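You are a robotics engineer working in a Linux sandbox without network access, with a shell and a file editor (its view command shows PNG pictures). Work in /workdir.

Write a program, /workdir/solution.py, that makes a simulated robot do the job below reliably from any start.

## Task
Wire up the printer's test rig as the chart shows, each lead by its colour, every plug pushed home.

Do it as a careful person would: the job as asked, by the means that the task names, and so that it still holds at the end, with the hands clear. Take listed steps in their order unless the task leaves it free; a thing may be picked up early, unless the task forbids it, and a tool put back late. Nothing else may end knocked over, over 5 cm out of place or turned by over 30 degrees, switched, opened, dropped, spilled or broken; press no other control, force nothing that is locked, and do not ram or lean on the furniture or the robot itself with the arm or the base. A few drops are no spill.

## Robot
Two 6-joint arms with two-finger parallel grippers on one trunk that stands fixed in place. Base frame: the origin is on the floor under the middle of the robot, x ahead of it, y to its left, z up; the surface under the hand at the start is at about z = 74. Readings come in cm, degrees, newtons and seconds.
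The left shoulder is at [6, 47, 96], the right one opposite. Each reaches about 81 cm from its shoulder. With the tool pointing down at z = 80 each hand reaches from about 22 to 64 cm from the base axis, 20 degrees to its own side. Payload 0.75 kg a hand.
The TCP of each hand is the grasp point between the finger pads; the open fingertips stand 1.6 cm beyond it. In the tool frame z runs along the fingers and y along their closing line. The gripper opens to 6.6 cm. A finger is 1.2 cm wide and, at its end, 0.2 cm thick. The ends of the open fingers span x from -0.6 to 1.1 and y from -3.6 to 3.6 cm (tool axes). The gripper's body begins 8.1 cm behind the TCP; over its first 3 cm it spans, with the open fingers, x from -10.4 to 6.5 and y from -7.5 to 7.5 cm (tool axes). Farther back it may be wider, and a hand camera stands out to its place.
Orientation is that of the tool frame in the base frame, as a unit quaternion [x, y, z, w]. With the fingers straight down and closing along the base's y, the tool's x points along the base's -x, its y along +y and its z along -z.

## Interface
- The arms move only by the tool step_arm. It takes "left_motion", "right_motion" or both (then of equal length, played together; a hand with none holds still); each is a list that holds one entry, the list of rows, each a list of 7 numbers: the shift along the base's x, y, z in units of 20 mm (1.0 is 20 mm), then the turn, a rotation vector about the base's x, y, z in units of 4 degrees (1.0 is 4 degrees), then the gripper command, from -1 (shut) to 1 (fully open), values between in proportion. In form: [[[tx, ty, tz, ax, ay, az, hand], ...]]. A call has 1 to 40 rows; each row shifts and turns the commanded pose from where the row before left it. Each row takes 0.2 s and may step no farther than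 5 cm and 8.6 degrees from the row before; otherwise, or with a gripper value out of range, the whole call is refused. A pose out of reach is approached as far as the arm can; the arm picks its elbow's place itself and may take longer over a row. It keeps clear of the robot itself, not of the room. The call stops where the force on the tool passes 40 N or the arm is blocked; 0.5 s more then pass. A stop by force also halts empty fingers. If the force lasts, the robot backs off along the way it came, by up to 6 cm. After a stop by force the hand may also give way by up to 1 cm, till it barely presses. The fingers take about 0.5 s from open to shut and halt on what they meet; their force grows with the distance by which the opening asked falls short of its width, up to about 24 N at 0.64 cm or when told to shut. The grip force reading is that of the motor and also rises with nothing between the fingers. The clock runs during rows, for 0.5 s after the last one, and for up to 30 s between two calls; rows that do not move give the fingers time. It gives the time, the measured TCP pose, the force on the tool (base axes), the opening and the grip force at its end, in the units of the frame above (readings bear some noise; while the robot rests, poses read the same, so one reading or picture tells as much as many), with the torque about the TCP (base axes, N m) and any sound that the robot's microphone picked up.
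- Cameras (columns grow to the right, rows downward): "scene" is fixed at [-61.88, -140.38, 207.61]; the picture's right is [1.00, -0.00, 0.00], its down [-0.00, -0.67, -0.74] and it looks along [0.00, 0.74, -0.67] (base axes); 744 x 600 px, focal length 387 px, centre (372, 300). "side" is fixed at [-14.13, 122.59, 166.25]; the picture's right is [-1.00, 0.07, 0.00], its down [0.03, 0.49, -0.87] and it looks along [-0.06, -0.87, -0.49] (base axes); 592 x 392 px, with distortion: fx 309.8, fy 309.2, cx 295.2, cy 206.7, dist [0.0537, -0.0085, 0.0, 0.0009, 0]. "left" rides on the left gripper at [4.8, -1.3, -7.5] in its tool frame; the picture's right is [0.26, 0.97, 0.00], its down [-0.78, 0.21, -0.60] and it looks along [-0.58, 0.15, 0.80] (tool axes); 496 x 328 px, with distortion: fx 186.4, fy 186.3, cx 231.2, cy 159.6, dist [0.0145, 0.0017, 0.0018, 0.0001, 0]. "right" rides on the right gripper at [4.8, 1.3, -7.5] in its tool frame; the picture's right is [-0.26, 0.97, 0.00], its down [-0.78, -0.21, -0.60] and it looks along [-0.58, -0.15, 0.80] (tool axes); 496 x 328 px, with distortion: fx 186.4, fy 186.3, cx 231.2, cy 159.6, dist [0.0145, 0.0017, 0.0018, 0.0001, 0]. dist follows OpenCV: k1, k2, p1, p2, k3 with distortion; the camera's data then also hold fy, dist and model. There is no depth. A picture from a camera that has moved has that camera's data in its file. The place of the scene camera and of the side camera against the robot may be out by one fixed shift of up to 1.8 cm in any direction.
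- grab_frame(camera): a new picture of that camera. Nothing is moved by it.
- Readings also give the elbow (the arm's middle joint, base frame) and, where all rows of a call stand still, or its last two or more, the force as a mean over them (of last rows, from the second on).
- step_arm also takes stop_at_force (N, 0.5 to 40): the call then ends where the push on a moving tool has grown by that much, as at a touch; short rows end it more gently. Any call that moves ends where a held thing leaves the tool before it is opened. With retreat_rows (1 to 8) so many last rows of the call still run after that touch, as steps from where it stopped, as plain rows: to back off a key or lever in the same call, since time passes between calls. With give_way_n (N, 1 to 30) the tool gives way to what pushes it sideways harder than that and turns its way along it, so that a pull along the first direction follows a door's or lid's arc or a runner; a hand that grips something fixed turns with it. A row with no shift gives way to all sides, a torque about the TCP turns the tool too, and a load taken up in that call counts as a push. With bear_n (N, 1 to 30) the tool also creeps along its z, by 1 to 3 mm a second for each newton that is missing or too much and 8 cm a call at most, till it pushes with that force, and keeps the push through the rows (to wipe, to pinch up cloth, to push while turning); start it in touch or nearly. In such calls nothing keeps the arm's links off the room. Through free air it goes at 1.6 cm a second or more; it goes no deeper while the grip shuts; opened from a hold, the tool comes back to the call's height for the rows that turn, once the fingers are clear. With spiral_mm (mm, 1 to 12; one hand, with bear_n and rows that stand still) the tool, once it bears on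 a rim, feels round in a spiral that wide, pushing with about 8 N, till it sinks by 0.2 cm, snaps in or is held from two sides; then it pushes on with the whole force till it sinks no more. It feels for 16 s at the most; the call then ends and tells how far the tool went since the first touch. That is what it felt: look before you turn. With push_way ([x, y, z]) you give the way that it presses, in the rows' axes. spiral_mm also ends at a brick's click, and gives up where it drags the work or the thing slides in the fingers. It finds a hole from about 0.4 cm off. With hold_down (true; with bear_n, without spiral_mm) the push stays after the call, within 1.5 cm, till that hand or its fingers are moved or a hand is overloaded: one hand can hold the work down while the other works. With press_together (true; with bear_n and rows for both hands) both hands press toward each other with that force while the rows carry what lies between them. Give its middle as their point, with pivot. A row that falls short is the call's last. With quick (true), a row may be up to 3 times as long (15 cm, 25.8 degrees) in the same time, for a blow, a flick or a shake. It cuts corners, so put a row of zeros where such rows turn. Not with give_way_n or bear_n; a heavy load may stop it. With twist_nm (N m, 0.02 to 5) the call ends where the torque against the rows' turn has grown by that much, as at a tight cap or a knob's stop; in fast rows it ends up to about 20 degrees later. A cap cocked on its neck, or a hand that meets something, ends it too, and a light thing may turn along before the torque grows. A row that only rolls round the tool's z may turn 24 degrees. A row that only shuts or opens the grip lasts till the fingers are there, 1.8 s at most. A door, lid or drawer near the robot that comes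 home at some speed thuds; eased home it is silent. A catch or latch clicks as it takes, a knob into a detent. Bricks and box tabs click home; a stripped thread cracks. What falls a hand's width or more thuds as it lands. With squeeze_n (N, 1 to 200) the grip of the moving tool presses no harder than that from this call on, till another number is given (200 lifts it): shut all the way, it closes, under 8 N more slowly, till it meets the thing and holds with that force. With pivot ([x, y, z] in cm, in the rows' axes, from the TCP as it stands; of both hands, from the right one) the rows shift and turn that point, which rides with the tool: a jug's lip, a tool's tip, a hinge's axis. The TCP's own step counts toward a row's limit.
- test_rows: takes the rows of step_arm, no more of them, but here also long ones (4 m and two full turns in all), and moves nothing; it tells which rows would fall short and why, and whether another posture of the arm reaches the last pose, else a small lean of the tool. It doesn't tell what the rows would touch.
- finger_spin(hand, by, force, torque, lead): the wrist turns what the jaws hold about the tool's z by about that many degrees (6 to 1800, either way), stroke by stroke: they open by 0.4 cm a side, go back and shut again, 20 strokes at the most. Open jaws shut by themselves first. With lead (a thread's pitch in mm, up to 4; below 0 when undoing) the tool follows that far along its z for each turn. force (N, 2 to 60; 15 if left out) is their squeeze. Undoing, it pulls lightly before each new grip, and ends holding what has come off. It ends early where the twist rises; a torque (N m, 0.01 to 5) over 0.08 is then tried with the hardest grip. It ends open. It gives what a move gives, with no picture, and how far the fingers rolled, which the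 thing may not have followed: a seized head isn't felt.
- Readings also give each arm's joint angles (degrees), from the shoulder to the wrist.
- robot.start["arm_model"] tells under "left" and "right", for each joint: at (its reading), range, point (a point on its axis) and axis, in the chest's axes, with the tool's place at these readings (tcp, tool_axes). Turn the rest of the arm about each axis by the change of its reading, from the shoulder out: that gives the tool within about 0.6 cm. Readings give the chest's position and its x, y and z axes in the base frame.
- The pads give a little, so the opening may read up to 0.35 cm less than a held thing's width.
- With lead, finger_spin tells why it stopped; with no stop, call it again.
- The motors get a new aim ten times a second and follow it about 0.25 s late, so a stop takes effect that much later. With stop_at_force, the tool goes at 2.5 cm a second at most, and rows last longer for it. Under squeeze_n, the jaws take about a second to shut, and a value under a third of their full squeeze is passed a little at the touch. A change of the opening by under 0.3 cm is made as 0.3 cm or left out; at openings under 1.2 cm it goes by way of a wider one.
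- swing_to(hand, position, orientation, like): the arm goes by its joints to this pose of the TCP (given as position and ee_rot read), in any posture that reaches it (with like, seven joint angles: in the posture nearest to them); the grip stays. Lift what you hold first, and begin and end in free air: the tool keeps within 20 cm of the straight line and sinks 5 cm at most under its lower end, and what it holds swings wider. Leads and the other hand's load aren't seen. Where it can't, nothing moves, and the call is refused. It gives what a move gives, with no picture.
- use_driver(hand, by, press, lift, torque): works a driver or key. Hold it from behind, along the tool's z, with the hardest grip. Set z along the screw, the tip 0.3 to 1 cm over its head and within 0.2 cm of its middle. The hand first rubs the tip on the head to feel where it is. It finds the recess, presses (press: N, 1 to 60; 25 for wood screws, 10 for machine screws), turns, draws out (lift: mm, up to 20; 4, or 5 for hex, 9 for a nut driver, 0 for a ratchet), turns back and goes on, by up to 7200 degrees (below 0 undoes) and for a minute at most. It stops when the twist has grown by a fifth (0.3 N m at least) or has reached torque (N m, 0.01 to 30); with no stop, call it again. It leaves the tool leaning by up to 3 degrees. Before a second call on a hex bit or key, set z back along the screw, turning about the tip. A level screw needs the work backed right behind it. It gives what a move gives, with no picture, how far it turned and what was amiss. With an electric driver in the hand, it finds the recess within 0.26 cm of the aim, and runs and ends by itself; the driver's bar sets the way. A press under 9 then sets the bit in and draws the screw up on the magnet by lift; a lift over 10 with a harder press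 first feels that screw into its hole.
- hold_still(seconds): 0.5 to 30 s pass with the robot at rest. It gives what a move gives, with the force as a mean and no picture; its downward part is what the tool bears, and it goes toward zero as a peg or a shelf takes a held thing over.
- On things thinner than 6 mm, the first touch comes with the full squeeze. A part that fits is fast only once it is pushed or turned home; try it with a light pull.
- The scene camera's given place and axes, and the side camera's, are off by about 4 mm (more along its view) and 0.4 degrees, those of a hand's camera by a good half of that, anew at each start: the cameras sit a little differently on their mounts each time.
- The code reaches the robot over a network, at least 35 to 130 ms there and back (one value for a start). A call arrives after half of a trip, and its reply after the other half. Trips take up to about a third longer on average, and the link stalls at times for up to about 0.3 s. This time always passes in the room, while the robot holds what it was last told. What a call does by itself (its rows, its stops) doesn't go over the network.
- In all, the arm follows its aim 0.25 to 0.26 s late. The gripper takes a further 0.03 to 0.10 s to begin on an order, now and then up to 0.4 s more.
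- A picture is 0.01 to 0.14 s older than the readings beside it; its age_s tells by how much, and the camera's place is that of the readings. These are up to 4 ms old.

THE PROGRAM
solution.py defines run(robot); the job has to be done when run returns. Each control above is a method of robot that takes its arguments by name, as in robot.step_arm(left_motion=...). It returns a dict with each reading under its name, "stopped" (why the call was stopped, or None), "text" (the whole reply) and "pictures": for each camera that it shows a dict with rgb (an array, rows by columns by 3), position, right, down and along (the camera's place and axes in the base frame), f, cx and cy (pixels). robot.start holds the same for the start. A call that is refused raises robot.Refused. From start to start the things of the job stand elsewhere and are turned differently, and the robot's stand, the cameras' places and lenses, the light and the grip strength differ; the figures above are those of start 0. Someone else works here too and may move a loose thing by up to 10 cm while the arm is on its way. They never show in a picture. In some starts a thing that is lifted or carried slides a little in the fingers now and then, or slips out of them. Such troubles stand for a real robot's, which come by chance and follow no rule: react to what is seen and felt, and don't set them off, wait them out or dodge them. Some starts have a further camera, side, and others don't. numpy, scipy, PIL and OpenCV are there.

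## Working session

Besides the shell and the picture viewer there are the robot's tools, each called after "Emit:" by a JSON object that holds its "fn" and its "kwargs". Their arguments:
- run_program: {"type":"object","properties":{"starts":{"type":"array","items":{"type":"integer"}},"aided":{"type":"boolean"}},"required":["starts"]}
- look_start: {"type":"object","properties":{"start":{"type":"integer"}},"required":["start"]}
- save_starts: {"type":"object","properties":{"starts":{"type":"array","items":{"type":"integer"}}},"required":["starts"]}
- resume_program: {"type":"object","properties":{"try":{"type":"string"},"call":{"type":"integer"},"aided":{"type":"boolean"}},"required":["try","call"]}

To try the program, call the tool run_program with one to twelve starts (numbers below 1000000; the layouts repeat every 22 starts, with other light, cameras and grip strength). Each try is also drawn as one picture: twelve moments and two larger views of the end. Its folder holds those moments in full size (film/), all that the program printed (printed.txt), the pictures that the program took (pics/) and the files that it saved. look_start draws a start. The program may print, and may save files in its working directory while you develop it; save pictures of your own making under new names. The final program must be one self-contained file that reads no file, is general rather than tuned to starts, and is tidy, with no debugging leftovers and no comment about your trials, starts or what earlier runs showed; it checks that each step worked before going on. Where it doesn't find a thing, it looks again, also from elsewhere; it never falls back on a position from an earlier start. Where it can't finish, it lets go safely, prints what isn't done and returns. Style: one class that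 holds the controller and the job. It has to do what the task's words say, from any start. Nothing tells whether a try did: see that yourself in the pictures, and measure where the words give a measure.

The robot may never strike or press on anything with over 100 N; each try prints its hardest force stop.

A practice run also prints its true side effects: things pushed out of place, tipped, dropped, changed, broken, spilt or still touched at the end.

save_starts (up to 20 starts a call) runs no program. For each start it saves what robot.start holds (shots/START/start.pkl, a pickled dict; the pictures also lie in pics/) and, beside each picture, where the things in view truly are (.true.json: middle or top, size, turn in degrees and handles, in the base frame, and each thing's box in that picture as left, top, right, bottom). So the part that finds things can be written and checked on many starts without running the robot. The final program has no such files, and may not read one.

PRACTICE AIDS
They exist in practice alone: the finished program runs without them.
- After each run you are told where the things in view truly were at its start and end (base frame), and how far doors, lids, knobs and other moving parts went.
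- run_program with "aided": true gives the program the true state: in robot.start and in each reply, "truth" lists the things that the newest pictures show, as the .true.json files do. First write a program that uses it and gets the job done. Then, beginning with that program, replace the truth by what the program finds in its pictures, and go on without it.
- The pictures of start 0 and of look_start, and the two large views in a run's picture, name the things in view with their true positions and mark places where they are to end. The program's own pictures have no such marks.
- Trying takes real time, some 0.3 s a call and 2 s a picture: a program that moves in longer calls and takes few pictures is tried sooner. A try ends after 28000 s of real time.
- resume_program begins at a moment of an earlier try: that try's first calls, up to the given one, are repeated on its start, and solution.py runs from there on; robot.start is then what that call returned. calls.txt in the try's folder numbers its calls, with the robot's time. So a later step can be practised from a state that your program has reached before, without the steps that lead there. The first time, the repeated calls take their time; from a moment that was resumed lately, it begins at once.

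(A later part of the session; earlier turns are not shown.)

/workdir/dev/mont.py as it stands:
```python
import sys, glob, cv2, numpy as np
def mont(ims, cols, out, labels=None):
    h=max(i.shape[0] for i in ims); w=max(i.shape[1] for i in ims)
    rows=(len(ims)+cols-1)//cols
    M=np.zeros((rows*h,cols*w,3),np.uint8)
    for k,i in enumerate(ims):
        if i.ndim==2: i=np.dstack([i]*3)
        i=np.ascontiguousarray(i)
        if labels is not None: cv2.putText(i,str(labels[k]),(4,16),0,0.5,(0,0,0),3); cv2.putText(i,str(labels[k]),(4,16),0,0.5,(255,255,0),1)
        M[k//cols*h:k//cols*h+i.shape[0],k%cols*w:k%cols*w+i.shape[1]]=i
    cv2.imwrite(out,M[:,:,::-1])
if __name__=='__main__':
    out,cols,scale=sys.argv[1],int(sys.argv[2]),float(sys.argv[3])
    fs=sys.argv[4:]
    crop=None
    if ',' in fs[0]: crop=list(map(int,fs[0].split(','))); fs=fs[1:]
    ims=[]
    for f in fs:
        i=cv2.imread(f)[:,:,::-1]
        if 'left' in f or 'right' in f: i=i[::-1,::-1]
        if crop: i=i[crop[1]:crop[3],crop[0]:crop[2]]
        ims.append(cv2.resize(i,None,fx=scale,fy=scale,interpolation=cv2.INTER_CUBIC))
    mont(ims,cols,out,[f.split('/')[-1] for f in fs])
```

```bash
cd /workdir; cat src/f_cls.py src/d_plug.py
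```

```text
class Wiring:
    """Controls both arms and does the job. A step that fails raises RuntimeError."""

    def __init__(self, robot):
        self.robot, self.reading = robot, robot.start
        self.chest = pose(robot.start['chest position'], np.transpose(robot.start['chest axes']))
        self.arms = {}
        for index, hand in enumerate(SIDES):
            picture = robot.start['pictures'][hand]
            axes = np.transpose([picture[key] for key in ('right', 'down', 'along')])
            camera = pose(picture['position'], Rotation.from_matrix(axes).as_matrix())
            arm = self.arms[hand] = SimpleNamespace(
                model=robot.start['arm_model'][hand], gap=OPEN, held=None,
                camera=inverse(self.read_pose(hand)) @ camera,
                errors=4 + 24 * index + np.arange(24))
            arm.rest = self.joints(hand)
            self.reset_aim(hand)
        self.forget_rig()
        self.seated, self.plugs, self.maps = set(), [], {}
        self.failures, self.shifts, self.pushes = Counter(), Counter(), Counter()
        self.last_colour, self.random = None, np.random.default_rng(0)

    # ------------------------------------------------------------ where the hands are

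    def forget_rig(self):
        """Reset the Kalman filter over the rig's place and the errors of both arms."""
        arm = np.r_[JOINT_ERROR, SHOULDER_ERROR, TOOL_ERROR, DRIFT]
        self.spread = np.diag(np.r_[4.0, 8.0, 0.4, 1.5 * DEG, arm, arm] ** 2)
        self.error = np.zeros(len(self.spread))

    def read_pose(self, hand):
        rotation = Rotation.from_quat(self.reading[hand + '_ee_rot']).as_matrix()
        return pose(self.reading[hand + '_position'], rotation)

    def joints(self, hand):
        angles = np.radians(self.reading[hand + '_joint angles'])[JOINTS]
        goal = inverse(self.chest) @ self.read_pose(hand)
        return solve_joints(partial(forward, self.arms[hand].model), goal, angles)[0]

    def estimate(self, hand, angles):
        """The tool's true pose in the rig frame, and how joints and filter state move it."""
        tool, jacobian = forward(self.arms[hand].model, angles)
        tool = moved(self.chest @ tool, -SEARCH_ORIGIN)
        carried = np.eye(6)
        carried[:3, 3:] = np.cross(np.eye(3), tool[:3, 3]).T
        effect = np.zeros((6, len(self.error)))
        effect[:, :4] = carried[:, [0, 1, 2, 5]]
        effect[:, self.arms[hand].errors] = np.c_[
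            jacobian, carried, np.kron(np.eye(2), tool[:3, :3]), np.eye(6)]
        return moved(tool, effect @ self.error), jacobian, effect

    def tool(self, hand):
        return self.estimate(hand, self.joints(hand))[0]

    def leeway(self, hand, *goals):
        """The degrees that the joints have to spare at the worst pose; below 0 if out of reach."""
        spare = 10.0
        for goal in goals:
            angles, solved = solve_joints(partial(self.estimate, hand), goal, self.arms[hand].rest)
            _, shoulder, elbow, forearm, wrist, roll = angles / DEG
            spare = min(spare, 66.5 - shoulder, elbow - 10, 168 - elbow, 75 - abs(forearm),
                        wrist - 14, 118 - wrist, 170 - abs(roll)) if solved else -1.0
            if spare < 0:
                break
        return spare

    # ------------------------------------------------------------ moving

    def reset_aim(self, hand):
        """Take as the commanded pose the one under which the arm rests where it is."""
        arm, angles = self.arms[hand], self.joints(hand)
        arm.slack = np.zeros(6)
        command = angles + SAG * forward(arm.model, angles)[1][2]
        arm.aim = self.chest @ forward(arm.model, command)[0]

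    def rows_to(self, hand, goal, speed=3.0):
        """Rows that take the commanded pose to a goal in the base frame."""
        arm = self.arms[hand]
        twist, arm.aim = twist_to(goal, arm.aim), goal
        count = 1 + int(max(np.linalg.norm(twist[:3]) / speed,
                            np.linalg.norm(twist[3:]) / (8 * DEG)))
        step = np.r_[twist[:3] / 2, twist[3:] / (4 * DEG)] / count
        return [[*step.tolist(), 2 * arm.gap / OPEN - 1]] * count

    def play(self, motions):
        """Run each hand's rows, and two more in which the hands come to rest."""
        length = max(map(len, motions.values())) + 2
        motions = {hand: rows + [[0.0] * 6 + rows[-1][6:]] * (length - len(rows))
                   for hand, rows in motions.items()}
        for first in range(0, length, 40):
            self.reading = self.robot.step_arm(**{
                hand + '_motion': [rows[first:first + 40]] for hand, rows in motions.items()})
            if self.reading['stopped'] or 'out of reach' in self.reading['text']:
                for hand in motions:
                    self.reset_aim(hand)
                break

    def move(self, paths, speed=3.0, force=None):
        """Take each hand through its poses, allowing for the sag and friction of its joints.

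        With a force (N), the hand may be in touch with something, and the joints are wound up
        so that the fingertips push toward the rig that hard.
        """
        motions, plans = {}, {}
        for hand, path in paths.items():
            arm, rows = self.arms[hand], []
            angles, slack = self.joints(hand), arm.slack
            for goal in path:
                before = angles, slack
                angles, solved = solve_joints(partial(self.estimate, hand), goal, angles)
                if not solved:
                    raise RuntimeError(f'a pose is out of the {hand} hand\'s reach')
                jacobian = forward(arm.model, angles)[1]
                slack = np.clip(slack + 6 * (angles - before[0]), -DEAD_BAND, DEAD_BAND)
                command = angles + slack + SAG * jacobian[2]
                if force is not None:
                    wrench = np.r_[1, 0, 0, np.cross(goal[:3, 2] * 1.4, (1, 0, 0))] * force / 100
                    wind = jacobian.T @ wrench / STIFFNESS
                    command += wind * WIND_UP / max(abs(wind[0]), WIND_UP)
                rows += self.rows_to(hand, self.chest @ forward(arm.model, command)[0], speed)
            motions[hand], plans[hand] = rows, (self.read_pose(hand), *before, angles + slack)
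        self.play(motions)
        for hand, (start, angles, slack, wanted) in plans.items():
            arm, now = self.arms[hand], self.joints(hand)
            arm.slack = np.clip(slack + 6 * (now - angles), -DEAD_BAND, DEAD_BAND)
            if force is None and not self.reading['stopped']:
                arm.aim = moved(arm.aim, 0.7 * forward(arm.model, now)[1] @ (now + arm.slack - wanted))
            travel = np.linalg.norm(twist_to(self.read_pose(hand), start) * (1, 1, 1, 15, 15, 15))
            keep, drift = np.exp(-travel / 12), arm.errors[-6:]
            self.error[drift] *= keep
            self.spread[drift] *= keep
            self.spread[:, drift] *= keep
            self.spread[drift, drift] += (1 - keep ** 2) * DRIFT ** 2
        if self.reading['stopped'] and force is None:
            raise RuntimeError(f'a move was stopped ({self.reading["stopped"]})')

    def settle(self, hand, goal, tolerance, tries=3):
        """Move slowly to a pose, and again while the hand rests farther off than the tolerance."""
        for _ in range(tries):
            self.move({hand: [goal]}, 1.0)
            error = twist_to(self.tool(hand), goal)[:3]
            if error[2] > 0.75:
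                raise RuntimeError('the fingers came down on something')
            if (np.abs(error) < tolerance).all():
                break

    def set_gap(self, hand, gap):
        """Open or shut the fingers, and return the opening that they come to."""
        self.arms[hand].gap = gap
        self.play({hand: self.rows_to(hand, self.arms[hand].aim)})
        return self.reading[hand + '_finger_gap']

    # ------------------------------------------------------------ looking

    def snap(self, hand):
        picture = self.robot.grab_frame(camera=hand)['pictures'][hand]
        rgb = cv2.GaussianBlur(picture['rgb'].astype(np.float32), (0, 0), 0.7)
        gap = self.reading[hand + '_finger_gap']
        hidden = cover(picture, inverse(self.arms[hand].camera), fingers(gap), 4)
        return SimpleNamespace(picture=picture, rgb=rgb, grey=rgb.mean(2), gap=gap, hidden=hidden,
                               maps=None)

    def look(self, hand, search=False):
        """Take a hand picture, and correct the hand's pose by the rig's edges in it."""
        view, camera = self.snap(hand), self.arms[hand].camera
        tool, _, effect = self.estimate(hand, self.joints(hand))
        spread = effect @ self.spread @ effect.T + np.diag((DRIFT / 4) ** 2)

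        def place(twist):
            return inverse(moved(tool, twist) @ camera)

        plugs = [at_socket(socket) for socket in self.seated]
        if self.arms[hand].held is not None:
            plugs.append(tool @ self.arms[hand].held)
        bare = SimpleNamespace(picture=view.picture, hidden=view.hidden | cover(
            view.picture, place(np.zeros(6)),
            [apply(plug, part) for plug in plugs for part in (BODY, SLEEVE, TIPS['tall'])], 2))
        guesses = rig_guesses(view, place, spread) if search else [np.zeros(6)]
        fit = max((fit_edges(view.picture, view.grey, place, partial(rig_edges, bare), spread,
                             (6, 5, 4, 3, 2, 2), guess) for guess in guesses),
                  key=lambda fit: fit.share ** 2 * fit.count)
        view.fixed = fit.share > 0.88 and fit.count > 90 if search else (
            fit.share > 0.6 and fit.count > 20)
        if view.fixed:
            gain = self.spread @ effect.T @ np.linalg.inv(spread)
            self.error += gain @ fit.twist
            self.spread -= gain @ (spread - fit.spread) @ gain.T
            tool = moved(tool, fit.twist)
        view.fit, view.tool = fit, tool
        view.eye, view.to_camera = (tool @ camera)[:3, 3], inverse(tool @ camera)
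        return view

    def calibrate_cameras(self):
        """Find how each camera sits on its hand, from the open fingers against the bench."""
        twists = {hand: [] for hand in SIDES}
        for y in (14, 19, 24, 29, 22, 16):
            self.move({hand: [hand_pose((-16, y * side, 15), -10 * DEG)]
                       for hand, side in SIDES.items()})
            for hand, arm in self.arms.items():
                fit = fit_mount(self.snap(hand), arm.camera)
                if fit.share > 0.75:
                    twists[hand].append(fit.twist)
            if min(map(len, twists.values())) >= 3:
                break
        for hand, arm in self.arms.items():
            if twists[hand]:
                arm.camera = moved(arm.camera, np.median(twists[hand], 0))

    def find_rig(self):
        """Search until both hands have seen the rig and have confirmed it from nearer by."""
        for x, y, z in ((-14, 0, 20), (-16, 7, 22), (-16, -7, 22), (-10, 3, 17), (-20, 0, 26)):
            self.forget_rig()
            self.move({hand: [hand_pose((x, y + 15 * side, z), 22 * DEG)]
                       for hand, side in SIDES.items()})
            lost = [hand for hand in SIDES if not self.look(hand, search=True).fixed]
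            if len(lost) == 2 or not all(self.look(hand, search=True).fixed for hand in lost):
                continue
            self.move({hand: [self.station(hand, -11, 19, 12, 15)] for hand in SIDES})
            if all(self.look(hand).fit.share > 0.8 for hand in SIDES):
                return
        self.forget_rig()
        raise RuntimeError('the rig is nowhere to be seen')

    def station(self, hand, x, y, z, pitch_degrees):
        """A pose on the hand's own side, with y counted from between the rig and the robot."""
        return hand_pose((x, y * SIDES[hand] + self.error[1] / 2, z), pitch_degrees * DEG)


# ---------------------------------------------------------------- plugs in a picture

def block(start, end, width, height, bevel=0.0):
    corners = np.array(list(product((-1, 1), repeat=3)))
    half = np.array([end - start, width, height]) / 2
    return np.vstack([corners * (half - bevel * cut) for cut in 1 - np.eye(3)]) + (
        (start + end) / 2, 0, 0)


def rod(*rings):
    return np.array([(x, radius * np.cos(angle), radius * np.sin(angle))
                     for x, radius in rings for angle in np.arange(0, 360, 30) * DEG])


BODY = block(-1.19, 1.19, 1.58, 1.2, 0.14)
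SLEEVE, STUB = rod((-1.2, 0.41), (-2.2, 0.27)), rod((-2.2, 0.25), (-3.4, 0.25))
TIPS = {'round': rod((1.2, 0.275), (2.2, 0.275)), 'flat': block(1.2, 2.1, 1.2, 0.45),
        'tall': block(1.2, 2.5, 1.2, 0.8)}
TIP = {colour: TIPS[SOCKETS[ends[0]][1]] for colour, ends in CHART.items()}
LEAD_LENGTH = 39.0  # from the middle of one plug to the middle of the other

# How far a plug may be from a guess at its pose, by where it is.
LYING = np.diag(np.r_[0.3, 0.3, 0.05, 2 * DEG, 2 * DEG, 8 * DEG] ** 2)
RESTING = np.diag(np.r_[0.4, 0.4, 0.1, 4 * DEG, 4 * DEG, 8 * DEG] ** 2)
TILTED = np.diag(np.r_[0.4, 0.4, 0.25, 15 * DEG, 15 * DEG, 10 * DEG] ** 2)
HELD = np.diag(np.r_[0.12, 0.06, 0.1, 2 * DEG, 3 * DEG, 2 * DEG] ** 2)
SLIPPED = np.diag(np.r_[0.5, 0.06, 0.4, 2 * DEG, 12 * DEG, 2 * DEG] ** 2)
SEATED = np.diag(np.r_[0.3, 0.1, 0.05, DEG, 2 * DEG, 3 * DEG] ** 2)

CELL, STENCIL = 0.125, 34  # the bench map's cell size, and a plug stencil's radius in cells
MAP = np.dstack(np.meshgrid(np.arange(-30, 0.1, CELL), np.arange(-50, 50, CELL), 0, indexing='ij'))
HANGING = np.clip(4.0 + 0.2 * MAP[..., 0], 0.3, SOCKET_HEIGHT)  # height of a plugged-in lead
TINTS = {'blue': (1, 0, -1, 160), 'green': (0.75, -1.5, 0.75, 160), 'red': (-1, 1, 0, 160),
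         'yellow': (0, -1, 1, 160), 'black': (0.45, 0.35, 0.2, 0)}


def contrast(view, colour):
    """An image in which things of this colour are dark."""
    return np.maximum(cv2.transform(view.rgb, np.float32([TINTS[colour]])), 0)


def fit_plug(view, colour, guess, spread, reaches=(5, 4, 3, 2, 2)):
    """Fit a plug's outline. The guess and the twist's spread are in the rig frame."""
    def edges(to_camera):
        points, pixels, normals = outline(view.picture, to_camera, [BODY, SLEEVE, STUB])
        keep = (points[:, 0] > -2.15) & in_sight(view.hidden, pixels)
        return points[keep], pixels[keep], normals[keep], np.full(keep.sum(), 0.6)

    fit = fit_edges(view.picture, contrast(view, colour),
                    lambda twist: view.to_camera @ moved(guess, twist), edges, spread, reaches)
    fit.pose = moved(guess, fit.twist)
    return fit


def fit_either(view, colour, guess, narrow, wide):
    """Fit a plug close to a guess, unless it fits clearly better farther from it."""
    close = fit_plug(view, colour, guess, narrow, (6, 5, 4, 3, 2, 2))
    if close.share > 0.9:
        return close
    far = fit_plug(view, colour, guess, wide, (9, 7, 5, 4, 3, 2, 2))
    return far if far.share > close.share + 0.12 and far.count > close.count else close


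def from_above(view, image, height, outside=0):
    """An image of the view laid onto the map of the bench at a height."""
    local = apply(view.to_camera, MAP + np.multiply.outer(height, (0, 0, 1))).astype(np.float32)
    pixels = project(view.picture, local)
    pixels[(local[..., 2] < 3) | (np.linalg.norm(local, axis=2) > 2.1 * view.eye[2])] = -9
    return sample(image, pixels, outside)


def colour_maps(view, hanging=()):
    """For each colour a map of the bench: 1 where it shows, -1 where not, 0 where hidden."""
    seen = (view.hidden == 0).astype(np.float32)
    red, green, blue = np.log(view.rgb + 8).transpose(2, 0, 1)
    features = np.dstack([red - green, green - blue, green])
    bench = from_above(view, np.dstack([features, seen]), 0)[::4, ::4]
    features -= np.median(bench[bench[..., 3] > 0.9, :3], 0)
    warm, lemon, light = features.transpose(2, 0, 1)
    margins = {
        'blue': np.minimum(-warm - lemon - 0.62, -lemon - 0.35),
        'green': np.minimum(-warm - 0.27, lemon + 0.2),
        'red': np.minimum(warm - 0.16 + 0.2 * np.minimum(light, 0), warm - lemon),
        'yellow': lemon - np.abs(warm) * 0.6 - 0.2 + 0.2 * np.minimum(light, 0)}
    neutral = 0.27 - np.abs(warm + 0.14) - np.abs(lemon + 0.22)
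    coloured = cv2.dilate(np.max(list(margins.values()), 0), np.ones((9, 9)))
    thin_line = cv2.morphologyEx(light, cv2.MORPH_BLACKHAT, np.ones((5, 5))) - 0.17
    sheen = np.minimum((lemon - light + 0.14) / 2, neutral - 0.08)
    margins['black'] = np.maximum(np.minimum((lemon - light - 0.22) / 2, neutral),
                                  np.minimum(np.maximum(thin_line, sheen), -coloured))
    maps = {}
    for colour, margin in margins.items():
        height = HANGING if colour in hanging else 0.6
        maps[colour] = from_above(view, np.clip(margin * 16, -1, 1) * seen, height)
        if colour == 'black':  # it cannot be told from the dark plank behind it
            maps[colour][MAP[..., 0] > height * view.eye[0] / view.eye[2] - 0.25] = 0
    return maps


def foreign(maps, colour):
    """A map of all the other leads, without the thin fringes of shadows."""
    others = np.max([shows for other, shows in maps.items() if other != colour], 0)
    return cv2.morphologyEx(others, cv2.MORPH_OPEN, cv2.getStructuringElement(cv2.MORPH_CROSS, (3, 3)))


def stencil(eye, plug):
    """Weights that match a plug's shadow on the map, as cast from the eye."""
    weights = np.zeros((2 * STENCIL + 1,) * 2, np.float32)
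    for part, weight in ((STUB, 1.5), (SLEEVE, 2.0), (BODY, 1.0)):
        points = apply(plug, part)
        shadow = eye + (points - eye) * ((0.6 - eye[2]) / (points[:, 2:] - eye[2]))
        cells = np.rint((shadow - plug[:3, 3])[:, 1::-1] / CELL + STENCIL).astype(np.int32)
        cv2.fillConvexPoly(weights, cv2.convexHull(cells), weight)
    inside = (weights > 0).astype(np.uint8)
    ring = cv2.dilate(inside, cv2.getStructuringElement(cv2.MORPH_ELLIPSE, (7, 7))) - inside
    return (weights / weights.sum() - ring / ring.sum()).astype(np.float32) / 2


def find_plugs(view, colour, maps):
    """The plugs of a colour that lie in a view, with a score from 0 to 1 for each."""
    disc = cv2.getStructuringElement(cv2.MORPH_ELLIPSE, (9, 9))
    bridged = np.maximum(cv2.morphologyEx(maps[colour], cv2.MORPH_CLOSE, disc), 0)
    shows = np.where(cv2.dilate(foreign(maps, colour), None) > 0, bridged, maps[colour])
    thick = cv2.blur(shows, (9, 9)) > 0.7
    padded = np.pad(shows, STENCIL + 4)
    yaws, found = np.arange(-180, 180, 10) * DEG, []
    for column, row, width, height, _ in cv2.connectedComponentsWithStats(np.uint8(thick))[2][1:]:
        if max(width, height) * CELL > 7:
            continue
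        middle = MAP[row + height // 2, column + width // 2]
        window = padded[row:, column:][:height + 2 * STENCIL + 8, :width + 2 * STENCIL + 8]
        scores = np.array([cv2.matchTemplate(window, stencil(view.eye, lying(middle, yaw)),
                                             cv2.TM_CCORR) for yaw in yaws])
        while scores.max() > 0.38:
            index, down, across = np.unravel_index(scores.argmax(), scores.shape)
            place = MAP[row, column, :2] + np.array([down - 4, across - 4]) * CELL
            fit = fit_plug(view, colour, lying(place, yaws[index]), LYING)
            found.append(SimpleNamespace(colour=colour, pose=fit.pose,
                                         score=(scores.max() + fit.share) / 2))
            scores[:, max(down - 10, 0):down + 11, max(across - 10, 0):across + 11] = 0
    return found
```

```bash
cd /workdir; cat src/b_geo.py src/c_rig.py; cat dev/spy.py dev/e9.py dev/sum.sh dev/job.sh dev/mk.sh dev/show.py
```

```text
# ---------------------------------------------------------------- poses and arm kinematics

def pose(position, rotation=np.eye(3)):
    result = np.eye(4)
    result[:3, :3], result[:3, 3] = rotation, position
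    return result


def turn(axes, *angles):
    return Rotation.from_euler(axes, angles if len(angles) > 1 else angles[0]).as_matrix()


def moved(start, twist):
    """The pose shifted by twist[:3] and turned about its own origin by twist[3:]."""
    twist = np.r_[twist, 0.0, 0.0, 0.0]
    return pose(start[:3, 3] + twist[:3], cv2.Rodrigues(twist[3:6])[0] @ start[:3, :3])


def twist_to(goal, start):
    spin = Rotation.from_matrix(goal[:3, :3] @ start[:3, :3].T).as_rotvec()
    return np.r_[goal[:3, 3] - start[:3, 3], spin]


def inverse(frame):
    return pose(-frame[:3, 3] @ frame[:3, :3], frame[:3, :3].T)


def apply(frame, points):
    return np.asarray(points, float) @ frame[:3, :3].T + frame[:3, 3]


def hand_pose(position, pitch, yaw=0.0):
    """Fingers down, then tipped forward by pitch, closing across the direction yaw."""
    return pose(position, turn('ZY', yaw, np.pi - pitch))


def forward(model, angles):
    """Tool pose in the chest's frame and its Jacobian."""
    frame, points, axes = np.eye(4), [], []
    for joint, angle in zip(JOINTS, angles):
        point, axis = np.array(model['point'][joint]), np.array(model['axis'][joint])
        points.append(apply(frame, point))
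        axes.append(frame[:3, :3] @ axis)
        spin = cv2.Rodrigues(axis * (angle - model['at'][joint] * DEG))[0]
        frame = frame @ pose(point - spin @ point, spin)
    frame = frame @ pose(model['tcp'], np.transpose(model['tool_axes']))
    return frame, np.c_[np.cross(axes, frame[:3, 3] - points), axes].T


def solve_joints(kinematics, goal, angles):
    """Joint angles for a tool pose, found from the given ones, and whether they reach it."""
    for _ in range(25):
        tool, jacobian = kinematics(angles)[:2]
        step = np.linalg.lstsq(jacobian, twist_to(goal, tool), rcond=None)[0]
        size = np.abs(step).max()
        if size < 1e-3:
            return angles + step, True
        angles = angles + step * min(1.0, 0.3 / size)
    return angles, False


# ---------------------------------------------------------------- cameras and edge fitting

def project(picture, points):
    """Pixels of points that are given in the camera's frame."""
    depth = np.maximum(points[..., 2], 0.3)
    x, y = points[..., 0] / depth, points[..., 1] / depth
    k1, k2, p1, p2, k3 = picture.get('dist', np.zeros(5))
    r = np.minimum(x * x + y * y, 4.0)
    gain = 1 + r * (k1 + r * (k2 + r * k3))
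    u = x * gain + 2 * p1 * x * y + p2 * (r + 2 * x * x)
    v = y * gain + 2 * p2 * x * y + p1 * (r + 2 * y * y)
    return np.stack([picture['f'] * u + picture['cx'],
                     picture.get('fy', picture['f']) * v + picture['cy']], -1)


def sample(image, pixels, outside=None):
    pixels = pixels.astype(np.float32)
    border = cv2.BORDER_REPLICATE if outside is None else cv2.BORDER_CONSTANT
    return cv2.remap(image, pixels[..., 0], pixels[..., 1], cv2.INTER_LINEAR,
                     borderMode=border, borderValue=outside or 0)


def fingers(gap, count=len(FINGER)):
    return [(np.array(part) + (0, gap / 2, 0)) * (1, side, 1)
            for side in (1, -1) for part in FINGER[:count]]


def cover(picture, to_camera, parts, grow=0):
    """Mask of the pixels that convex parts cover."""
    mask = np.zeros(picture['rgb'].shape[:2], np.uint8)
    for part in parts:
        pixels = np.rint(project(picture, apply(to_camera, part))).astype(np.int32)
        cv2.fillConvexPoly(mask, cv2.convexHull(pixels), 1)
    return cv2.dilate(mask, cv2.getStructuringElement(cv2.MORPH_ELLIPSE, (2 * grow + 1,) * 2))


def in_sight(hidden, pixels):
    size = np.array(hidden.shape[::-1])
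    column, row = np.clip(np.rint(pixels), 0, size - 1).astype(int).T
    return ((pixels > 4) & (pixels < size - 5)).all(-1) & (hidden[row, column].T == 0)


def outline(picture, to_camera, parts, step=2.0):
    """Points on the silhouette of convex parts, their pixels and the outward normals there."""
    rings = []
    for part in parts:
        pixels = project(picture, apply(to_camera, part))
        order = cv2.convexHull(pixels.astype(np.float32), returnPoints=False)[:, 0]
        order = np.r_[order, order[0]]
        along = np.diff(pixels[order], axis=0)
        length = np.hypot(*along.T) + 1e-9
        rings.append((part[order], pixels[order[:-1]], along[:, ::-1] * (1, -1) / length[:, None],
                      np.r_[0, np.cumsum(length)]))
    found = []
    for ring in rings:
        corners, _, normals, arc = ring
        at = np.arange(step / 2, arc[-1], step)
        points = np.stack([np.interp(at, arc, column) for column in corners.T], 1)
        pixels = project(picture, apply(to_camera, points))
        keep = np.ones(len(at), bool)
        for other in rings:
            if other is not ring:
                keep &= ((pixels[:, None] - other[1]) * other[2]).sum(2).max(1) > 1.0
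        found.append((points[keep], pixels[keep], normals[np.searchsorted(arc, at) - 1][keep]))
    return [np.concatenate(column) for column in zip(*found)]


def nearest_steps(image, pixels, normals, reach):
    """How far along each normal the image steps up, and how clear that step is (0 to 1)."""
    places = np.arange(-reach - 1.5, reach + 1.6, 0.5)
    values = sample(image, pixels[:, None] + normals[:, None] * places[:, None])
    rise = values[:, 4:] - values[:, :-4]
    share = (rise / (values[:, 4:] + values[:, :-4] + 20))[:, 1:-1]
    places = places[3:-3]
    peak = (rise[:, 1:-1] >= rise[:, 2:]) & (rise[:, 1:-1] > rise[:, :-2])
    score = peak * share * np.exp(-0.5 * (places / reach) ** 2)
    best, rows = score.argmax(1), np.arange(len(pixels))
    before, middle, after = (rise[rows, best + k] for k in range(3))
    fine = 0.25 * (after - before) / np.maximum(2 * middle - before - after, 1e-3)
    return places[best] + np.clip(fine, -0.3, 0.3), np.clip((score.max(1) - 0.02) / 0.08, 0, 1)


def slopes(picture, place, twist, points):
    """Change of the points' pixels with each of the twist's six parts."""
    pixels = project(picture, apply(place(twist), points))
    return np.stack([project(picture, apply(place(twist + step), points)) - pixels
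                     for step in np.eye(6) * 1e-3], -1) * 1e3


def fit_edges(picture, image, place, edges, spread, reaches, twist=np.zeros(6)):
    """Fit a model's edges to the steps of an image.

    place(twist) is the model's pose in the camera's frame, spread the twist's covariance and
    edges(pose) gives points, pixels, normals toward the bright side and weights. A seventh
    unknown takes up the glare that shifts all edges toward their dark side.
    """
    prior = np.zeros((7, 7))
    prior[:6, :6], prior[6, 6] = np.linalg.inv(spread), 0.3 ** -2
    state = np.r_[twist, 0.0]
    for reach in reaches:
        points, pixels, normals, weights = edges(place(state[:6]))
        if len(points) < 8:
            return SimpleNamespace(twist=twist, share=0.0, count=0)
        found, clear = nearest_steps(image, pixels + normals * state[6], normals, reach)
        jacobian = np.einsum('nk,nkj->nj', normals, slopes(picture, place, state[:6], points))
        jacobian = np.c_[jacobian, np.ones(len(points))]
        step = np.zeros(7)
        for _ in range(6):
            trust = 4 * weights * clear / (1 + ((found - jacobian @ step) * 4 / reach) ** 2)
            seen = jacobian.T @ (jacobian * trust[:, None])
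            step = np.linalg.solve(seen + prior, jacobian.T @ (trust * found) - prior @ state)
        state = state + step
    good = (np.abs(found - jacobian @ step) < 0.8) & (clear > 0.25)
    return SimpleNamespace(twist=state[:6], spread=np.linalg.inv(seen + prior)[:6, :6],
                           share=np.average(good, weights=weights), count=good.sum())


# ---------------------------------------------------------------- the rig in a picture

def rig_edge_table():
    """Rows of point, direction, bright side, weight, and from which side and how far it shows."""
    rows = []

    def line(start, end, count, bright, weight, side=0, margin=0):
        start, span = np.array(start, float), np.subtract(end, start)
        for part in (np.arange(count) + 0.5) / count:
            rows.append([*(start + span * part), *span, *bright, weight, side, margin])

    line((0.03, -33, 0), (0.03, 33, 0), 66, (0, 0, -1), 0.5)
    for side in (1, -1):
        line((0, side * PLANK_END, 0.2), (0, side * PLANK_END, 1), 2, (0, side, 0), 0.7, -side)
    for y, width, top, depth in BOXES:
        for z, weight in ((PLANK_TOP, 1.0), (top, 0.4)):
            line((0, y - width / 2 + 0.3, z), (0, y + width / 2 - 0.3, z), round(width * 1.3),
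                 (0, 0, 1), weight)
        for side in (1, -1):
            edge = y + side * width / 2
            line((0, edge, 1.4), (0, edge, 3.4), 4, (0, -side, 0), 1.0, -side)
            line((0.3, edge, PLANK_TOP), (depth, edge, PLANK_TOP), 4, (0, 0, 1), 0.7, side, 2)
    for y, shape in SOCKETS.values():
        middle, half = np.array([-0.07, y, SOCKET_HEIGHT]), np.r_[0, HOLES[shape]] / 2
        for angle in np.arange(0, 360, 45 if shape == 'round' else 90) * DEG:
            out = np.array([0, np.cos(angle), np.sin(angle)])
            along = np.cross((1, 0, 0), out) * half * 0.75
            line(middle + out * half - along, middle + out * half + along,
                 1 if shape == 'round' else 3, out, 1.0)
    return np.array(rows)


RIG_EDGES = rig_edge_table()
RIG_BLOCKS = np.array([[(0.05, y - width / 2 + 0.05, 0), (7, y + width / 2 - 0.05, top - 0.05)]
                       for y, width, top, _ in BOXES])


def rig_edges(view, to_camera):
    """The rig's edges that the camera can see."""
    picture, eye = view.picture, inverse(to_camera)[:3, 3]
    table = RIG_EDGES[RIG_EDGES[:, 10] * (eye[1] - RIG_EDGES[:, 1]) >= RIG_EDGES[:, 11]]
    local = apply(to_camera, table[:, :3])
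    cuts = (RIG_BLOCKS - table[:, None, None, :3]) / (eye - table[:, :3] + 1e-9)[:, None, None]
    behind = (np.maximum(cuts.min(2).max(2), 0) < cuts.max(2).min(2)).any(1)
    table = table[(local[:, 2] > 2) & (np.linalg.norm(local, axis=1) < 48) & ~behind
                  & in_sight(view.hidden, project(picture, local))]
    pixels, along, bright = (project(picture, apply(to_camera, table[:, :3] + 0.01 * step))
                             for step in (0, table[:, 3:6], table[:, 6:9]))
    normals = (along - pixels)[:, ::-1] * (1, -1)
    normals *= (np.sign((normals * (bright - pixels)).sum(1)) / np.hypot(*normals.T))[:, None]
    return table[:, :3], pixels, normals, table[:, 9]


def rig_guesses(view, place, spread):
    """Twists under which the rig's edges roughly meet the picture's."""
    reach, pad = 24, 26
    rise = np.stack(np.gradient(cv2.GaussianBlur(np.log(view.grey + 15), (0, 0), 1.5))[::-1], -1)
    rise *= ((view.hidden == 0) / (np.linalg.norm(rise, axis=2) + 0.03))[..., None]
    rise = np.pad(rise, ((pad, pad), (pad, pad), (0, 0))).astype(np.float32)
    windows = np.lib.stride_tricks.sliding_window_view(rise, (2 * reach + 1,) * 2, (0, 1))
    trials = []
    for twist in np.random.default_rng(0).multivariate_normal(np.zeros(6), spread, 400):
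        points, pixels, normals, weights = rig_edges(view, place(twist))
        if len(points) >= 30:
            column, row = np.rint(pixels + pad - reach).astype(int).T
            score = np.tensordot((normals * weights[:, None]).astype(np.float32),
                                 windows[row, column, :, ::2, ::2], 2)
            shift = np.array(np.unravel_index(score.argmax(), score.shape))[::-1] * 2 - reach
            trials.append((score.max(), twist, points, pixels + shift))
    yield np.zeros(6)
    for _, twist, points, goal in sorted(trials, key=lambda trial: -trial[0])[:8]:
        for _ in range(3):
            jacobian = slopes(view.picture, place, twist, points).reshape(-1, 6)
            miss = (goal - project(view.picture, apply(place(twist), points))).ravel()
            twist = np.linalg.solve(jacobian.T @ jacobian + 50 * np.linalg.inv(spread),
                                    jacobian.T @ (miss + jacobian @ twist))
        yield twist


def fit_mount(view, camera):
    """The twist from a camera's given pose in the tool frame to the one that the fingers show."""
    def edges(to_camera):
        found = outline(view.picture, to_camera, fingers(OPEN, 1))
        near_tip = found[0][:, 2] > -2.2
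        return *(column[near_tip] for column in found), np.ones(near_tip.sum())

    spread = np.r_[np.full(3, 0.25), np.full(3, 0.3 * DEG)]
    fits = [fit_edges(view.picture, view.grey, lambda twist: inverse(moved(camera, twist)), edges,
                      np.diag(spread ** 2), (9, 6, 4, 3, 2, 2), np.array([x, y, z, 0, 0, 0]))
            for x, y, z in product((0, -0.3, 0.3), (0, -0.3, 0.3), (-0.2, 0.2))]
    return max(fits, key=lambda fit: fit.share - 0.005 * np.sum((fit.twist / spread) ** 2))


import pickle as _pickle, sys as _sys, time as _time
np.set_printoptions(precision=2, suppress=True, linewidth=200)
_U = np.r_[1, 1, 1, DEG, DEG, DEG]
_fit_plug = fit_plug
def fit_plug(view, colour, guess, *a, **k):
    f = _fit_plug(view, colour, guess, *a, **k); who = _sys._getframe(1).f_code.co_name
    if who != '<genexpr>': view.rec['plugs'].append((colour, f.pose, f.share, who, guess))
    if who in ('pick_up', 'fit_either', 'find_proud_plugs'): print(f"       fit {colour} {f.share:.2f} {f.count} tw {f.twist/_U} at {_p(f.pose)}")
    return f
def _p(F): return f"{F[:3,3]} ypr {Rotation.from_matrix(F[:3,:3]).as_euler('ZYX',degrees=True).round(1)}"
def _s(F): return f"({F[0,3]:.0f},{F[1,3]:.0f},{heading(F)/DEG:.0f})"
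class Spy(Wiring):
    def __init__(s, robot):
        s.log = []; s.moves = []; s.calls = 0; s.truth = robot.start.get('truth'); s.job = None
        class R:
            def __getattr__(_, k):
                f = getattr(robot, k)
                if k in ('start', 'Refused'): return f
                def g(**kw):
                    r = f(**kw); s.calls += 1; s.truth = r.get('truth') or s.truth; return r
                return g
        super().__init__(R())
    def look(s, hand, *a, **k):
        v = super().look(hand, *a, **k); f = v.fit; tag = _sys._getframe(1).f_code.co_name
        v.rec = dict(tag=tag, cam=hand, pic={k: v.picture[k] for k in v.picture.keys()}, tool=v.tool, camera=s.arms[hand].camera.copy(), gap=v.gap, fit=vars(f), truth=s.truth, error=s.error.copy(), plugs=[], held=s.arms[hand].held, call=s.calls, seated=set(s.seated))
        s.log.append(v.rec)
        if tag != 'survey' or not v.fixed: print(f"     [{len(s.log)-1}] {tag} {hand[0]} rig {f.share:.2f} {f.count} {f.twist/_U}")
        return v
    def play(s, motions, **k):
        super().play(motions, **k); fr = _sys._getframe(1); force = fr.f_locals.get('force'); who = fr.f_back.f_back.f_code.co_name if fr.f_code.co_name == 'move' else 'gap'
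        for h in motions:
            a = s.arms[h]; q = s.joints(h); s.moves.append(dict(h=h, who=who, force=force, q=q, c=solve_joints(partial(forward, a.model), inverse(s.chest) @ a.aim, q)[0], J=forward(a.model, q)[1], W=np.r_[s.reading[h + '_wrist_force'], s.reading[h + '_moment']], call=s.calls, rows=len(motions[h]), t=s.reading['t'], held=a.held is not None))
        x = [l for l in s.reading['text'].split('\n') if not l.startswith(('left_', 'right_', 'right j', 'left j', 'chest', 't:', 'stops so'))]
        if x: print('      !!', [l[:230] for l in x])
    def move(s, paths, speed=3.0, force=None):
        try: super().move(paths, speed, force)
        finally:
            who = _sys._getframe(1).f_code.co_name
            for h, p in paths.items():
                if len(paths) > 1: break
                e = twist_to(s.tool(h), p[-1]) / _U; H = s.arms[h].held; x = ''
                if H is not None and s.job and who in ('plug_in', 'push_home', 'slide'):
                    x = f"tip {apply(s.tool(h) @ H, (TIP[s.job.colour][:,0].max(), 0, 0)) - (0, SOCKETS[s.job.socket][0], SOCKET_HEIGHT)}"
                if who == 'slide' and force > 2 and not s.heard: s.F = force; s.heard = s.reading.get('heard')
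                print(f"         {who} F{force} err {e[:3]} {e[3:].round(1)} f {s.reading[h+'_wrist_force']} g {s.reading[h+'_finger_gap']} {x}")
    def set_gap(s, hand, gap):
        g = super().set_gap(hand, gap); print('       gap', gap, g); return g
    def push_home(s, *a):
        s.heard = None; s.F = 0; r = super().push_home(*a); print(f"P {'IN' if r else 'miss'}{s.F}{'' if s.heard or not r else '(silent)'}"); return r
    def survey(s, *a, **k):
        was = set(s.seated); super().survey(*a, **k)
        if was - s.seated: print('P UNSEATED', was - s.seated)
        print(f"S [{len(s.log)-1}] call {s.calls} t {s.reading['t']:.0f}", ' '.join(f"{p.colour[:3]}{_s(p.pose)}{p.score*100:.0f}" for p in sorted(s.plugs, key=lambda p: -p.pose[1, 3])))
        if len(s.plugs) + len(s.seated) < 10: print('P lost', 10 - len(s.plugs) - len(s.seated))
    def take_step(s, plug, avoid):
        s.job = plug; print(f"J {plug.colour[:3]}{_s(plug.pose)}>{plug.socket.replace(' ','')}{'' if avoid is None else ' aside'}"); return super().take_step(plug, avoid)
    def pick_up(s, plug, grip):
        h = s.hindrance(plug.colour, plug.pose); print(f"P {grip.hand[0]}{grip.pitch/DEG:.0f}" + (f" len{grip.length}" if grip.length else '') + (f" skew{grip.skew}" if grip.skew else '') + (f" h{h:.2f}" if h > .05 else ''))
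        w = super().pick_up(plug, grip)
        if not 1.42 < w < 1.55: print(f"P w{w}")
        return w
    def roll_over(s, *a): print('P ROLL'); return super().roll_over(*a)
    def lay_down(s, hand, spot, height):
        print(f"L {'lay' if height > 3 else 'drag'}{_s(spot)}"); return super().lay_down(hand, spot, height)
    def save(s):
        _pickle.dump(s.moves, open('moves.pkl', 'wb'))
        _pickle.dump(s.log, open('log.pkl', 'wb')); _pickle.dump({k: v for k, v in s.robot.start.items() if k != 'pictures'}, open('start.pkl', 'wb'))
def run(robot):
    w = Spy(robot)
    try: w.run()
    finally:
        w.save(); print('END seated', len(w.seated), 'failures', dict(w.failures), 't', w.reading['t']); print(' ' * 2500)
#!/bin/bash
for r in "$@"; do for d in /workdir/runs/$r; do echo -n "== $(basename $d): "; grep -E "^(J|L|P |Setb|END|Not|Stop|Trace|[A-Za-z]*Error)|^S \[|!!.*(limit|thud|left the)" $d/printed.txt | sed -E 's/^S \[([0-9]+)\].*/|\1/; s/^[JLP] //; s/.*limit at ([0-9]+) N.*/STOP\1/; s/.*!!.*thud.*/THUD/; s/.*!!.*left the tool.*/LEFT/; s/Setback: (the )?/✗ /; s/ \(stopped in.*//' | tr '\n' ' '; echo; done; done
#!/bin/bash
# job.sh run idx : print the log of the job after survey idx
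awk -v n="[$2]" '/^S \[/{on=($2==n)} on' /workdir/runs/$1/printed.txt | sed 's/  */ /g; s/FNone //' | cut -c1-170
#!/bin/bash
cd /workdir && cat src/[a-y]_*.py dev/spy.py dev/$1.py > solution.py && python3 -m py_compile solution.py
from lib import *
log=load(sys.argv[1]); cols,sc=int(sys.argv[2]),float(sys.argv[3]); idx=eval(sys.argv[4]); crop=list(map(int,sys.argv[5].split(','))) if len(sys.argv)>5 else None; ims=[]
for i in idx:
    l=log[i]; im=cv2.resize(l['pic']['rgb'],None,fx=sc,fy=sc,interpolation=cv2.INTER_CUBIC); P=[p for p in l['plugs'] if p[3]!='find_plugs']
    if P and sc>1:
        p=max(P,key=lambda p:p[2])
        for q in outline(l['pic'],inverse(l['tool']@l['camera'])@p[1],[BODY,SLEEVE,TIP[p[0]]],3)[1]: cv2.circle(im,np.int32((q+.5)*sc),0 if sc<2 else 1,(0,255,255),-1)
    im=im[::-1,::-1]
    if crop: im=im[int(crop[1]*sc):int(crop[3]*sc),int(crop[0]*sc):int(crop[2]*sc)]
    ims.append(im)
mont(ims,cols,'/workdir/v/a.png',[f"{i} {log[i]['tag']}" for i in idx])
```

```bash
cd /workdir; ls runs | tail -30; ls runs/016_start22 runs/016_start22/film; cat dev/lib.py | head -60; dev/sum.sh 016_start35
```

```text
013_start3
013_start7
014_start0
014_start2
014_start3
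014_start7
015_start0
015_start1
015_start10
015_start11
015_start14
015_start15
015_start18
015_start19
015_start4
015_start6
015_start8
015_start9
016_start20
016_start21
016_start22
016_start24
016_start25
016_start27
016_start29
016_start34
016_start35
016_start37
016_start38
016_start39
runs/016_start22:
calls.txt
film
film.png
log.pkl
moves.pkl
pics
printed.txt
solution.py
start.pkl

runs/016_start22/film:
00_0s.png
01_74s.png
02_128s.png
03_256s.png
04_495s.png
05_684s.png
06_938s.png
07_1153s.png
08_1580s.png
09_2167s.png
10_2403s.png
11_2739s.png
import glob,pickle,time,sys,warnings,json
for f in sorted(glob.glob('/workdir/src/[a-e]_*.py')): exec(compile(open(f).read(),f,'exec'))
from mont import mont
np.set_printoptions(precision=2,suppress=True,linewidth=190)
def load(run): return pickle.load(open(f'/workdir/runs/{run}/log.pkl','rb'))
def shot(s): return pickle.load(open(f'/workdir/shots/{s}/start.pkl','rb'))
def tp(r,h): return pose(r[h+'_position'],Rotation.from_quat(r[h+'_ee_rot']).as_matrix())
def NOM(h): s=SIDES[h]; return pose([4.77,-1.28*s,-7.53],turn('ZXZ',(-90-15*s)*DEG,36.6*DEG,np.pi))
def gray(pic): return cv2.GaussianBlur(pic['rgb'].astype(np.float32).mean(2),(0,0),.7)
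def dots(pic,px,sc=2,col=(0,255,255),im=None):
    if im is None: im=cv2.resize(pic['rgb'],None,fx=sc,fy=sc,interpolation=cv2.INTER_CUBIC)
    for q in px: cv2.circle(im,np.int32((q+.5)*sc),1,col,-1)
    return im
def views(sel=lambda r,k,l:True):
    import os
    CAL=pickle.load(open('/workdir/dev/cal.pkl','rb')); D=pickle.load(open('/workdir/dev/err.pkl','rb')); U=np.r_[1,1,1,DEG,DEG,DEG]
    for r in sorted({k[0] for k in CAL}):
        L=load(r); st=pickle.load(open(f'/workdir/runs/{r}/start.pkl','rb')); ch=pose(st['chest position'],np.transpose(st['chest axes']))
        sd=np.r_[np.array([.5,.3,.3,1.6,1.1,2.2])*DEG,U*[.05,.05,.15,.15,.15,.15],.3,.2,.05]; ft=lambda R,J: np.c_[J,np.kron(np.eye(2),R[:3,:3]),np.eye(6)[:,:3]]*sd; co={}
        for h in SIDES:
            V=D[r,h]
            if len(V)<4: continue
            F=np.vstack([ft(v['R'],v['J']) for v in V]); K=F@F.T+np.kron(np.eye(len(V)),np.diag((U*[.03,.03,.03,.07,.1,.07])**2))
            for i,v in enumerate(V): K[6*i:6*i+6,6*i:6*i+6]+=v['P']*2
            co[h]=F.T@np.linalg.solve(K,np.concatenate([v['e'] for v in V]))
        for k,l in enumerate(L):
            h=l['cam']
            if h not in co or not sel(r,k,l): continue
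            X,T,O=CAL[r,k]; R,J=forward(st['arm_model'][h],l['q']); R=moved(ch@R,-O); T=moved(R,ft(R,J)@co[h]); P=[]
            for t in l['truth']:
                if 'plug' in t['name']:
                    c=t['name'].split()[0]; F=pose(np.array(t['centre'])-O,turn('Z',(t['yaw']+90)*DEG))@pose((1.2-t['size'][2]/2,0,0)); P.append((c,F))
            yield SimpleNamespace(run=r,k=k,tag=l['tag'],hand=h,picture=l['pic'],rgb=cv2.GaussianBlur(l['pic']['rgb'].astype(np.float32),(0,0),.7),grey=gray(l['pic']),hidden=cover(l['pic'],inverse(X),fingers(l['gap']),4),gap=l['gap'],tool=T,to_camera=inverse(T@X),truth=P,camera=X)
def plugcrop(v,c,F,half=36,sc=4,parts=None):
    p0=project(v.picture,apply(v.to_camera@F,[(-.3,0,0)]))[0].round().astype(int)-half
    im=cv2.warpAffine(v.picture['rgb'],np.float32([[sc,0,(-p0[0]+.5)*sc-.5],[0,sc,(-p0[1]+.5)*sc-.5]]),(2*half*sc,)*2,flags=cv2.INTER_CUBIC)
    for parts,col in (([BODY,SLEEVE,STUB,TIP[c]],(255,0,255)),([BODY,SLEEVE,STUB],(0,255,255))):
        for q in outline(v.picture,v.to_camera@F,parts)[1]: cv2.circle(im,np.int32((q-p0+.5)*sc),1,col,-1)
    return np.ascontiguousarray(im[::-1,::-1])
def mkview(l,grow=4):
    pic=l['pic']; rgb=cv2.GaussianBlur(pic['rgb'].astype(np.float32),(0,0),.7)
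    return SimpleNamespace(picture=pic,rgb=rgb,grey=rgb.mean(2),gap=l['gap'],maps=None,hidden=cover(pic,inverse(l['camera']),fingers(l['gap']),grow),tool=l['tool'],camera=l['camera'],to_camera=inverse(l['tool']@l['camera']),eye=(l['tool']@l['camera'])[:3,3])
U=np.r_[1,1,1,DEG,DEG,DEG]
def mapped(M): return np.abs(M['blue'])+np.abs(M['red'])>=1
def runs(pat):
    import os
    return [os.path.basename(d) for d in sorted(glob.glob('/workdir/runs/'+pat))]
== 016_start35: |9 gre(-14,-11,-37)>EMOTOR r25 IN17 |19 yel(-4,1,55)>FAN aside r30 lay(-10,1,46) |27 gre(-2,-7,-9)>E r40 IN13 |41 lost 1 red(-7,-27,-24)>HEAT r25 IN13 |51 lost 1 red(-9,-28,-63)>HEATER r25 IN17 |61 lost 1 blu(-6,26,-10)>X l20 IN13 |71 lost 1 yel(-7,4,69)>FANPORT aside r30 h0.14 ✗ fingers came down on something. |79 lost 1 yel(-7,4,70)>FANPORT aside r20 lay(-16,2,46) |87 blu(-5,29,53)>XMOTOR l25 IN13 |97 yel(-16,4,92)>FAN r25 len7 h0.31 w0.29 drag(-12,11,46) |105 yel(-14,12,89)>FAN r35 len10 h0.19 w0.24 drag(-8,11,46) |113 lost 1 yel(-12,10,75)>FAN r25 len5 h0.08 w0.29 drag(-8,4,35) |121 yel(-9,5,67)>FAN r25 len6 h0.46 w0.17 drag(-6,2,41) |129 yel(-7,2,47)>FAN r25 IN17 |139 yel(-11,-0,73)>FANPORT r25 h0.14 IN13 |149 bla(-18,7,87)>24VSUPPLY l25 IN17 |159 lost 1 |177 lost 1 Not done: the black lead is not plugged into POWER. END seated 9 failures {'FAN PORT': 1} t 768.5 
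```

View /workdir/runs/016_start35/film.png

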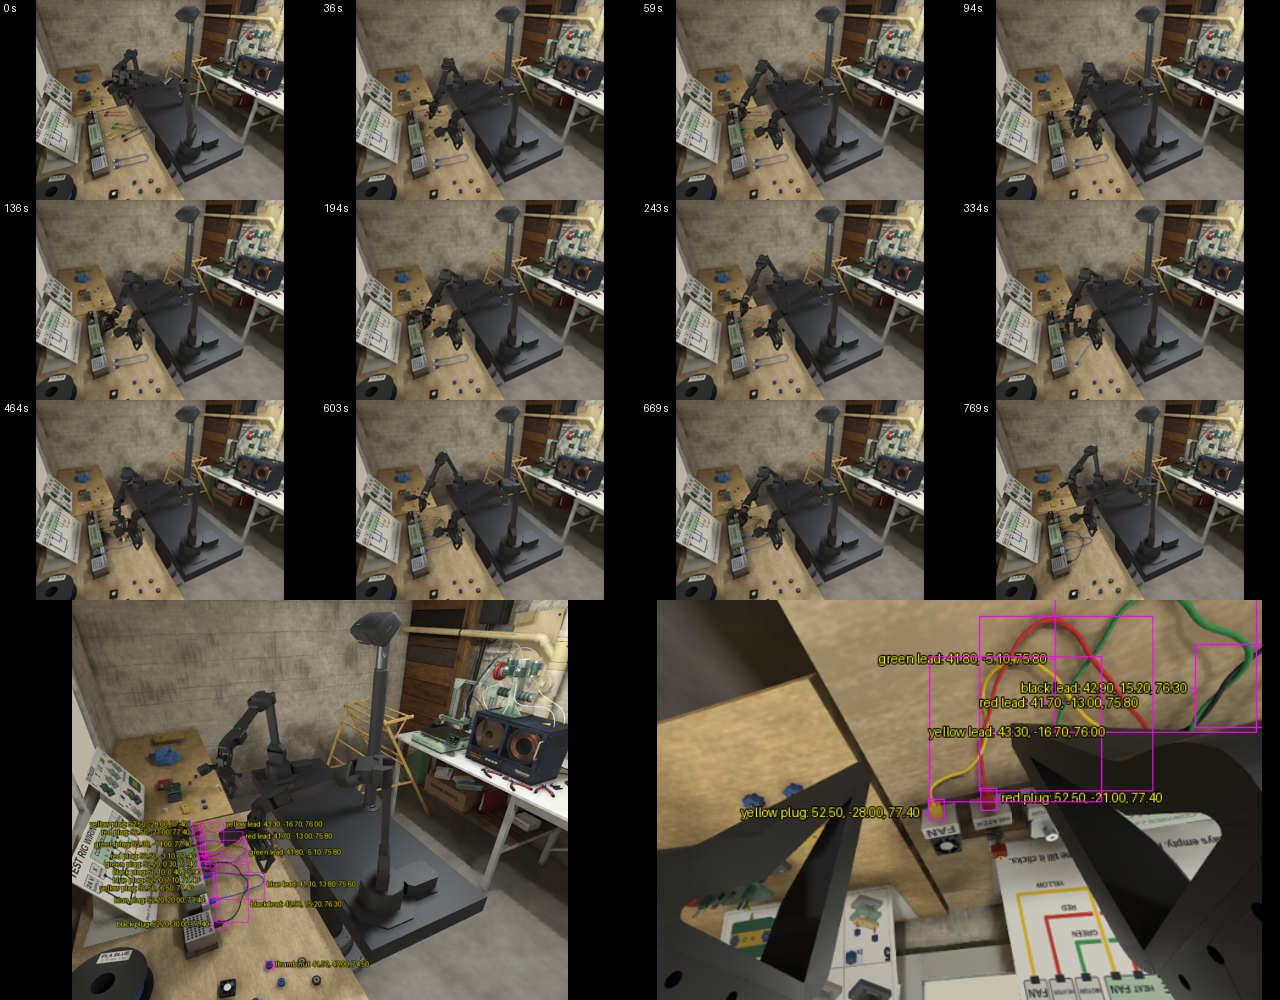

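```bash
cd /workdir/dev; cat t_map.py; python3 t_map.py 3 016_start22:9 016_start35:9 016_start37:9 016_start38:9 016_start29:9 016_start34:9; for s in 22 35 37 38 29 34; do grep -m1 '^S \[' ../runs/016_start$s/printed.txt; done
```

```text
from t_off import *
COL=dict(blue=(40,90,255),green=(0,170,0),red=(255,0,0),yellow=(240,200,0),black=(0,0,0)); ims=[]
for a in sys.argv[2:]:
    r,i=a.split(':'); w=offline(r,int(i)); im=np.full(MAP.shape,150,np.uint8); im[mapped(w.maps)]=235
    for c in ('black','blue','green','red','yellow'): im[w.maps[c]>0]=COL[c]
    for p in w.plugs: cv2.circle(im,np.int32((p.pose[:3,3]-MAP[0,0])[1::-1]/CELL),14,(255,0,255),1)
    ims.append(cv2.resize(im[:20:-1,-60:60:-1],None,fx=.75,fy=.75,interpolation=cv2.INTER_AREA))
mont(ims,int(sys.argv[1]),'/workdir/v/a.png',[a[4:] for a in sys.argv[2:]])
S [9] call 24 t 20 blu(-4,34,10)87 blu(-3,29,10)79 bla(-7,12,30)81 bla(-5,8,30)85 yel(-10,-1,30)91 yel(-8,-5,31)89 gre(-10,-11,-33)88 gre(-13,-15,-31)92 red(-6,-28,8)90 red(-5,-33,8)90
S [9] call 24 t 19 blu(-5,31,-8)89 blu(-6,26,-10)88 bla(-15,11,16)88 bla(-15,6,17)89 yel(-7,4,17)88 yel(-6,-0,18)79 gre(-10,-7,-38)91 gre(-14,-11,-37)91 red(-7,-27,-24)89 red(-9,-31,-23)90
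S [9] call 24 t 21 blu(-9,29,21)89 blu(-8,24,20)90 bla(-10,19,10)85 bla(-9,14,5)86 yel(-10,7,-20)92 yel(-13,3,-20)91 gre(-9,-7,-26)91 gre(-11,-12,-26)89 red(-4,-19,-13)88 red(-5,-24,-15)80
S [9] call 24 t 20 blu(-3,26,3)83 blu(-2,21,4)82 bla(-12,4,-3)88 bla(-13,-0,-7)86 yel(-5,-1,-14)87 yel(-7,-5,-12)87 gre(-13,-8,30)90 gre(-11,-12,29)91 red(-14,-18,15)89 red(-12,-23,14)88
S [9] call 24 t 19 blu(-8,33,-17)89 blu(-10,28,-17)88 bla(-5,11,21)87 bla(-3,6,22)86 yel(-6,1,-10)88 yel(-7,-4,-7)85 gre(-16,-10,23)91 gre(-14,-15,23)92 red(-5,-25,10)89 red(-4,-30,9)91
S [9] call 24 t 18 blu(-5,22,6)87 blu(-5,17,6)86 bla(-7,9,44)85 bla(-4,5,41)85 yel(-7,-0,-24)84 yel(-8,-4,-26)88 gre(-7,-15,-8)90 gre(-8,-20,-10)91 red(-8,-25,-27)87 red(-10,-29,-26)88
```

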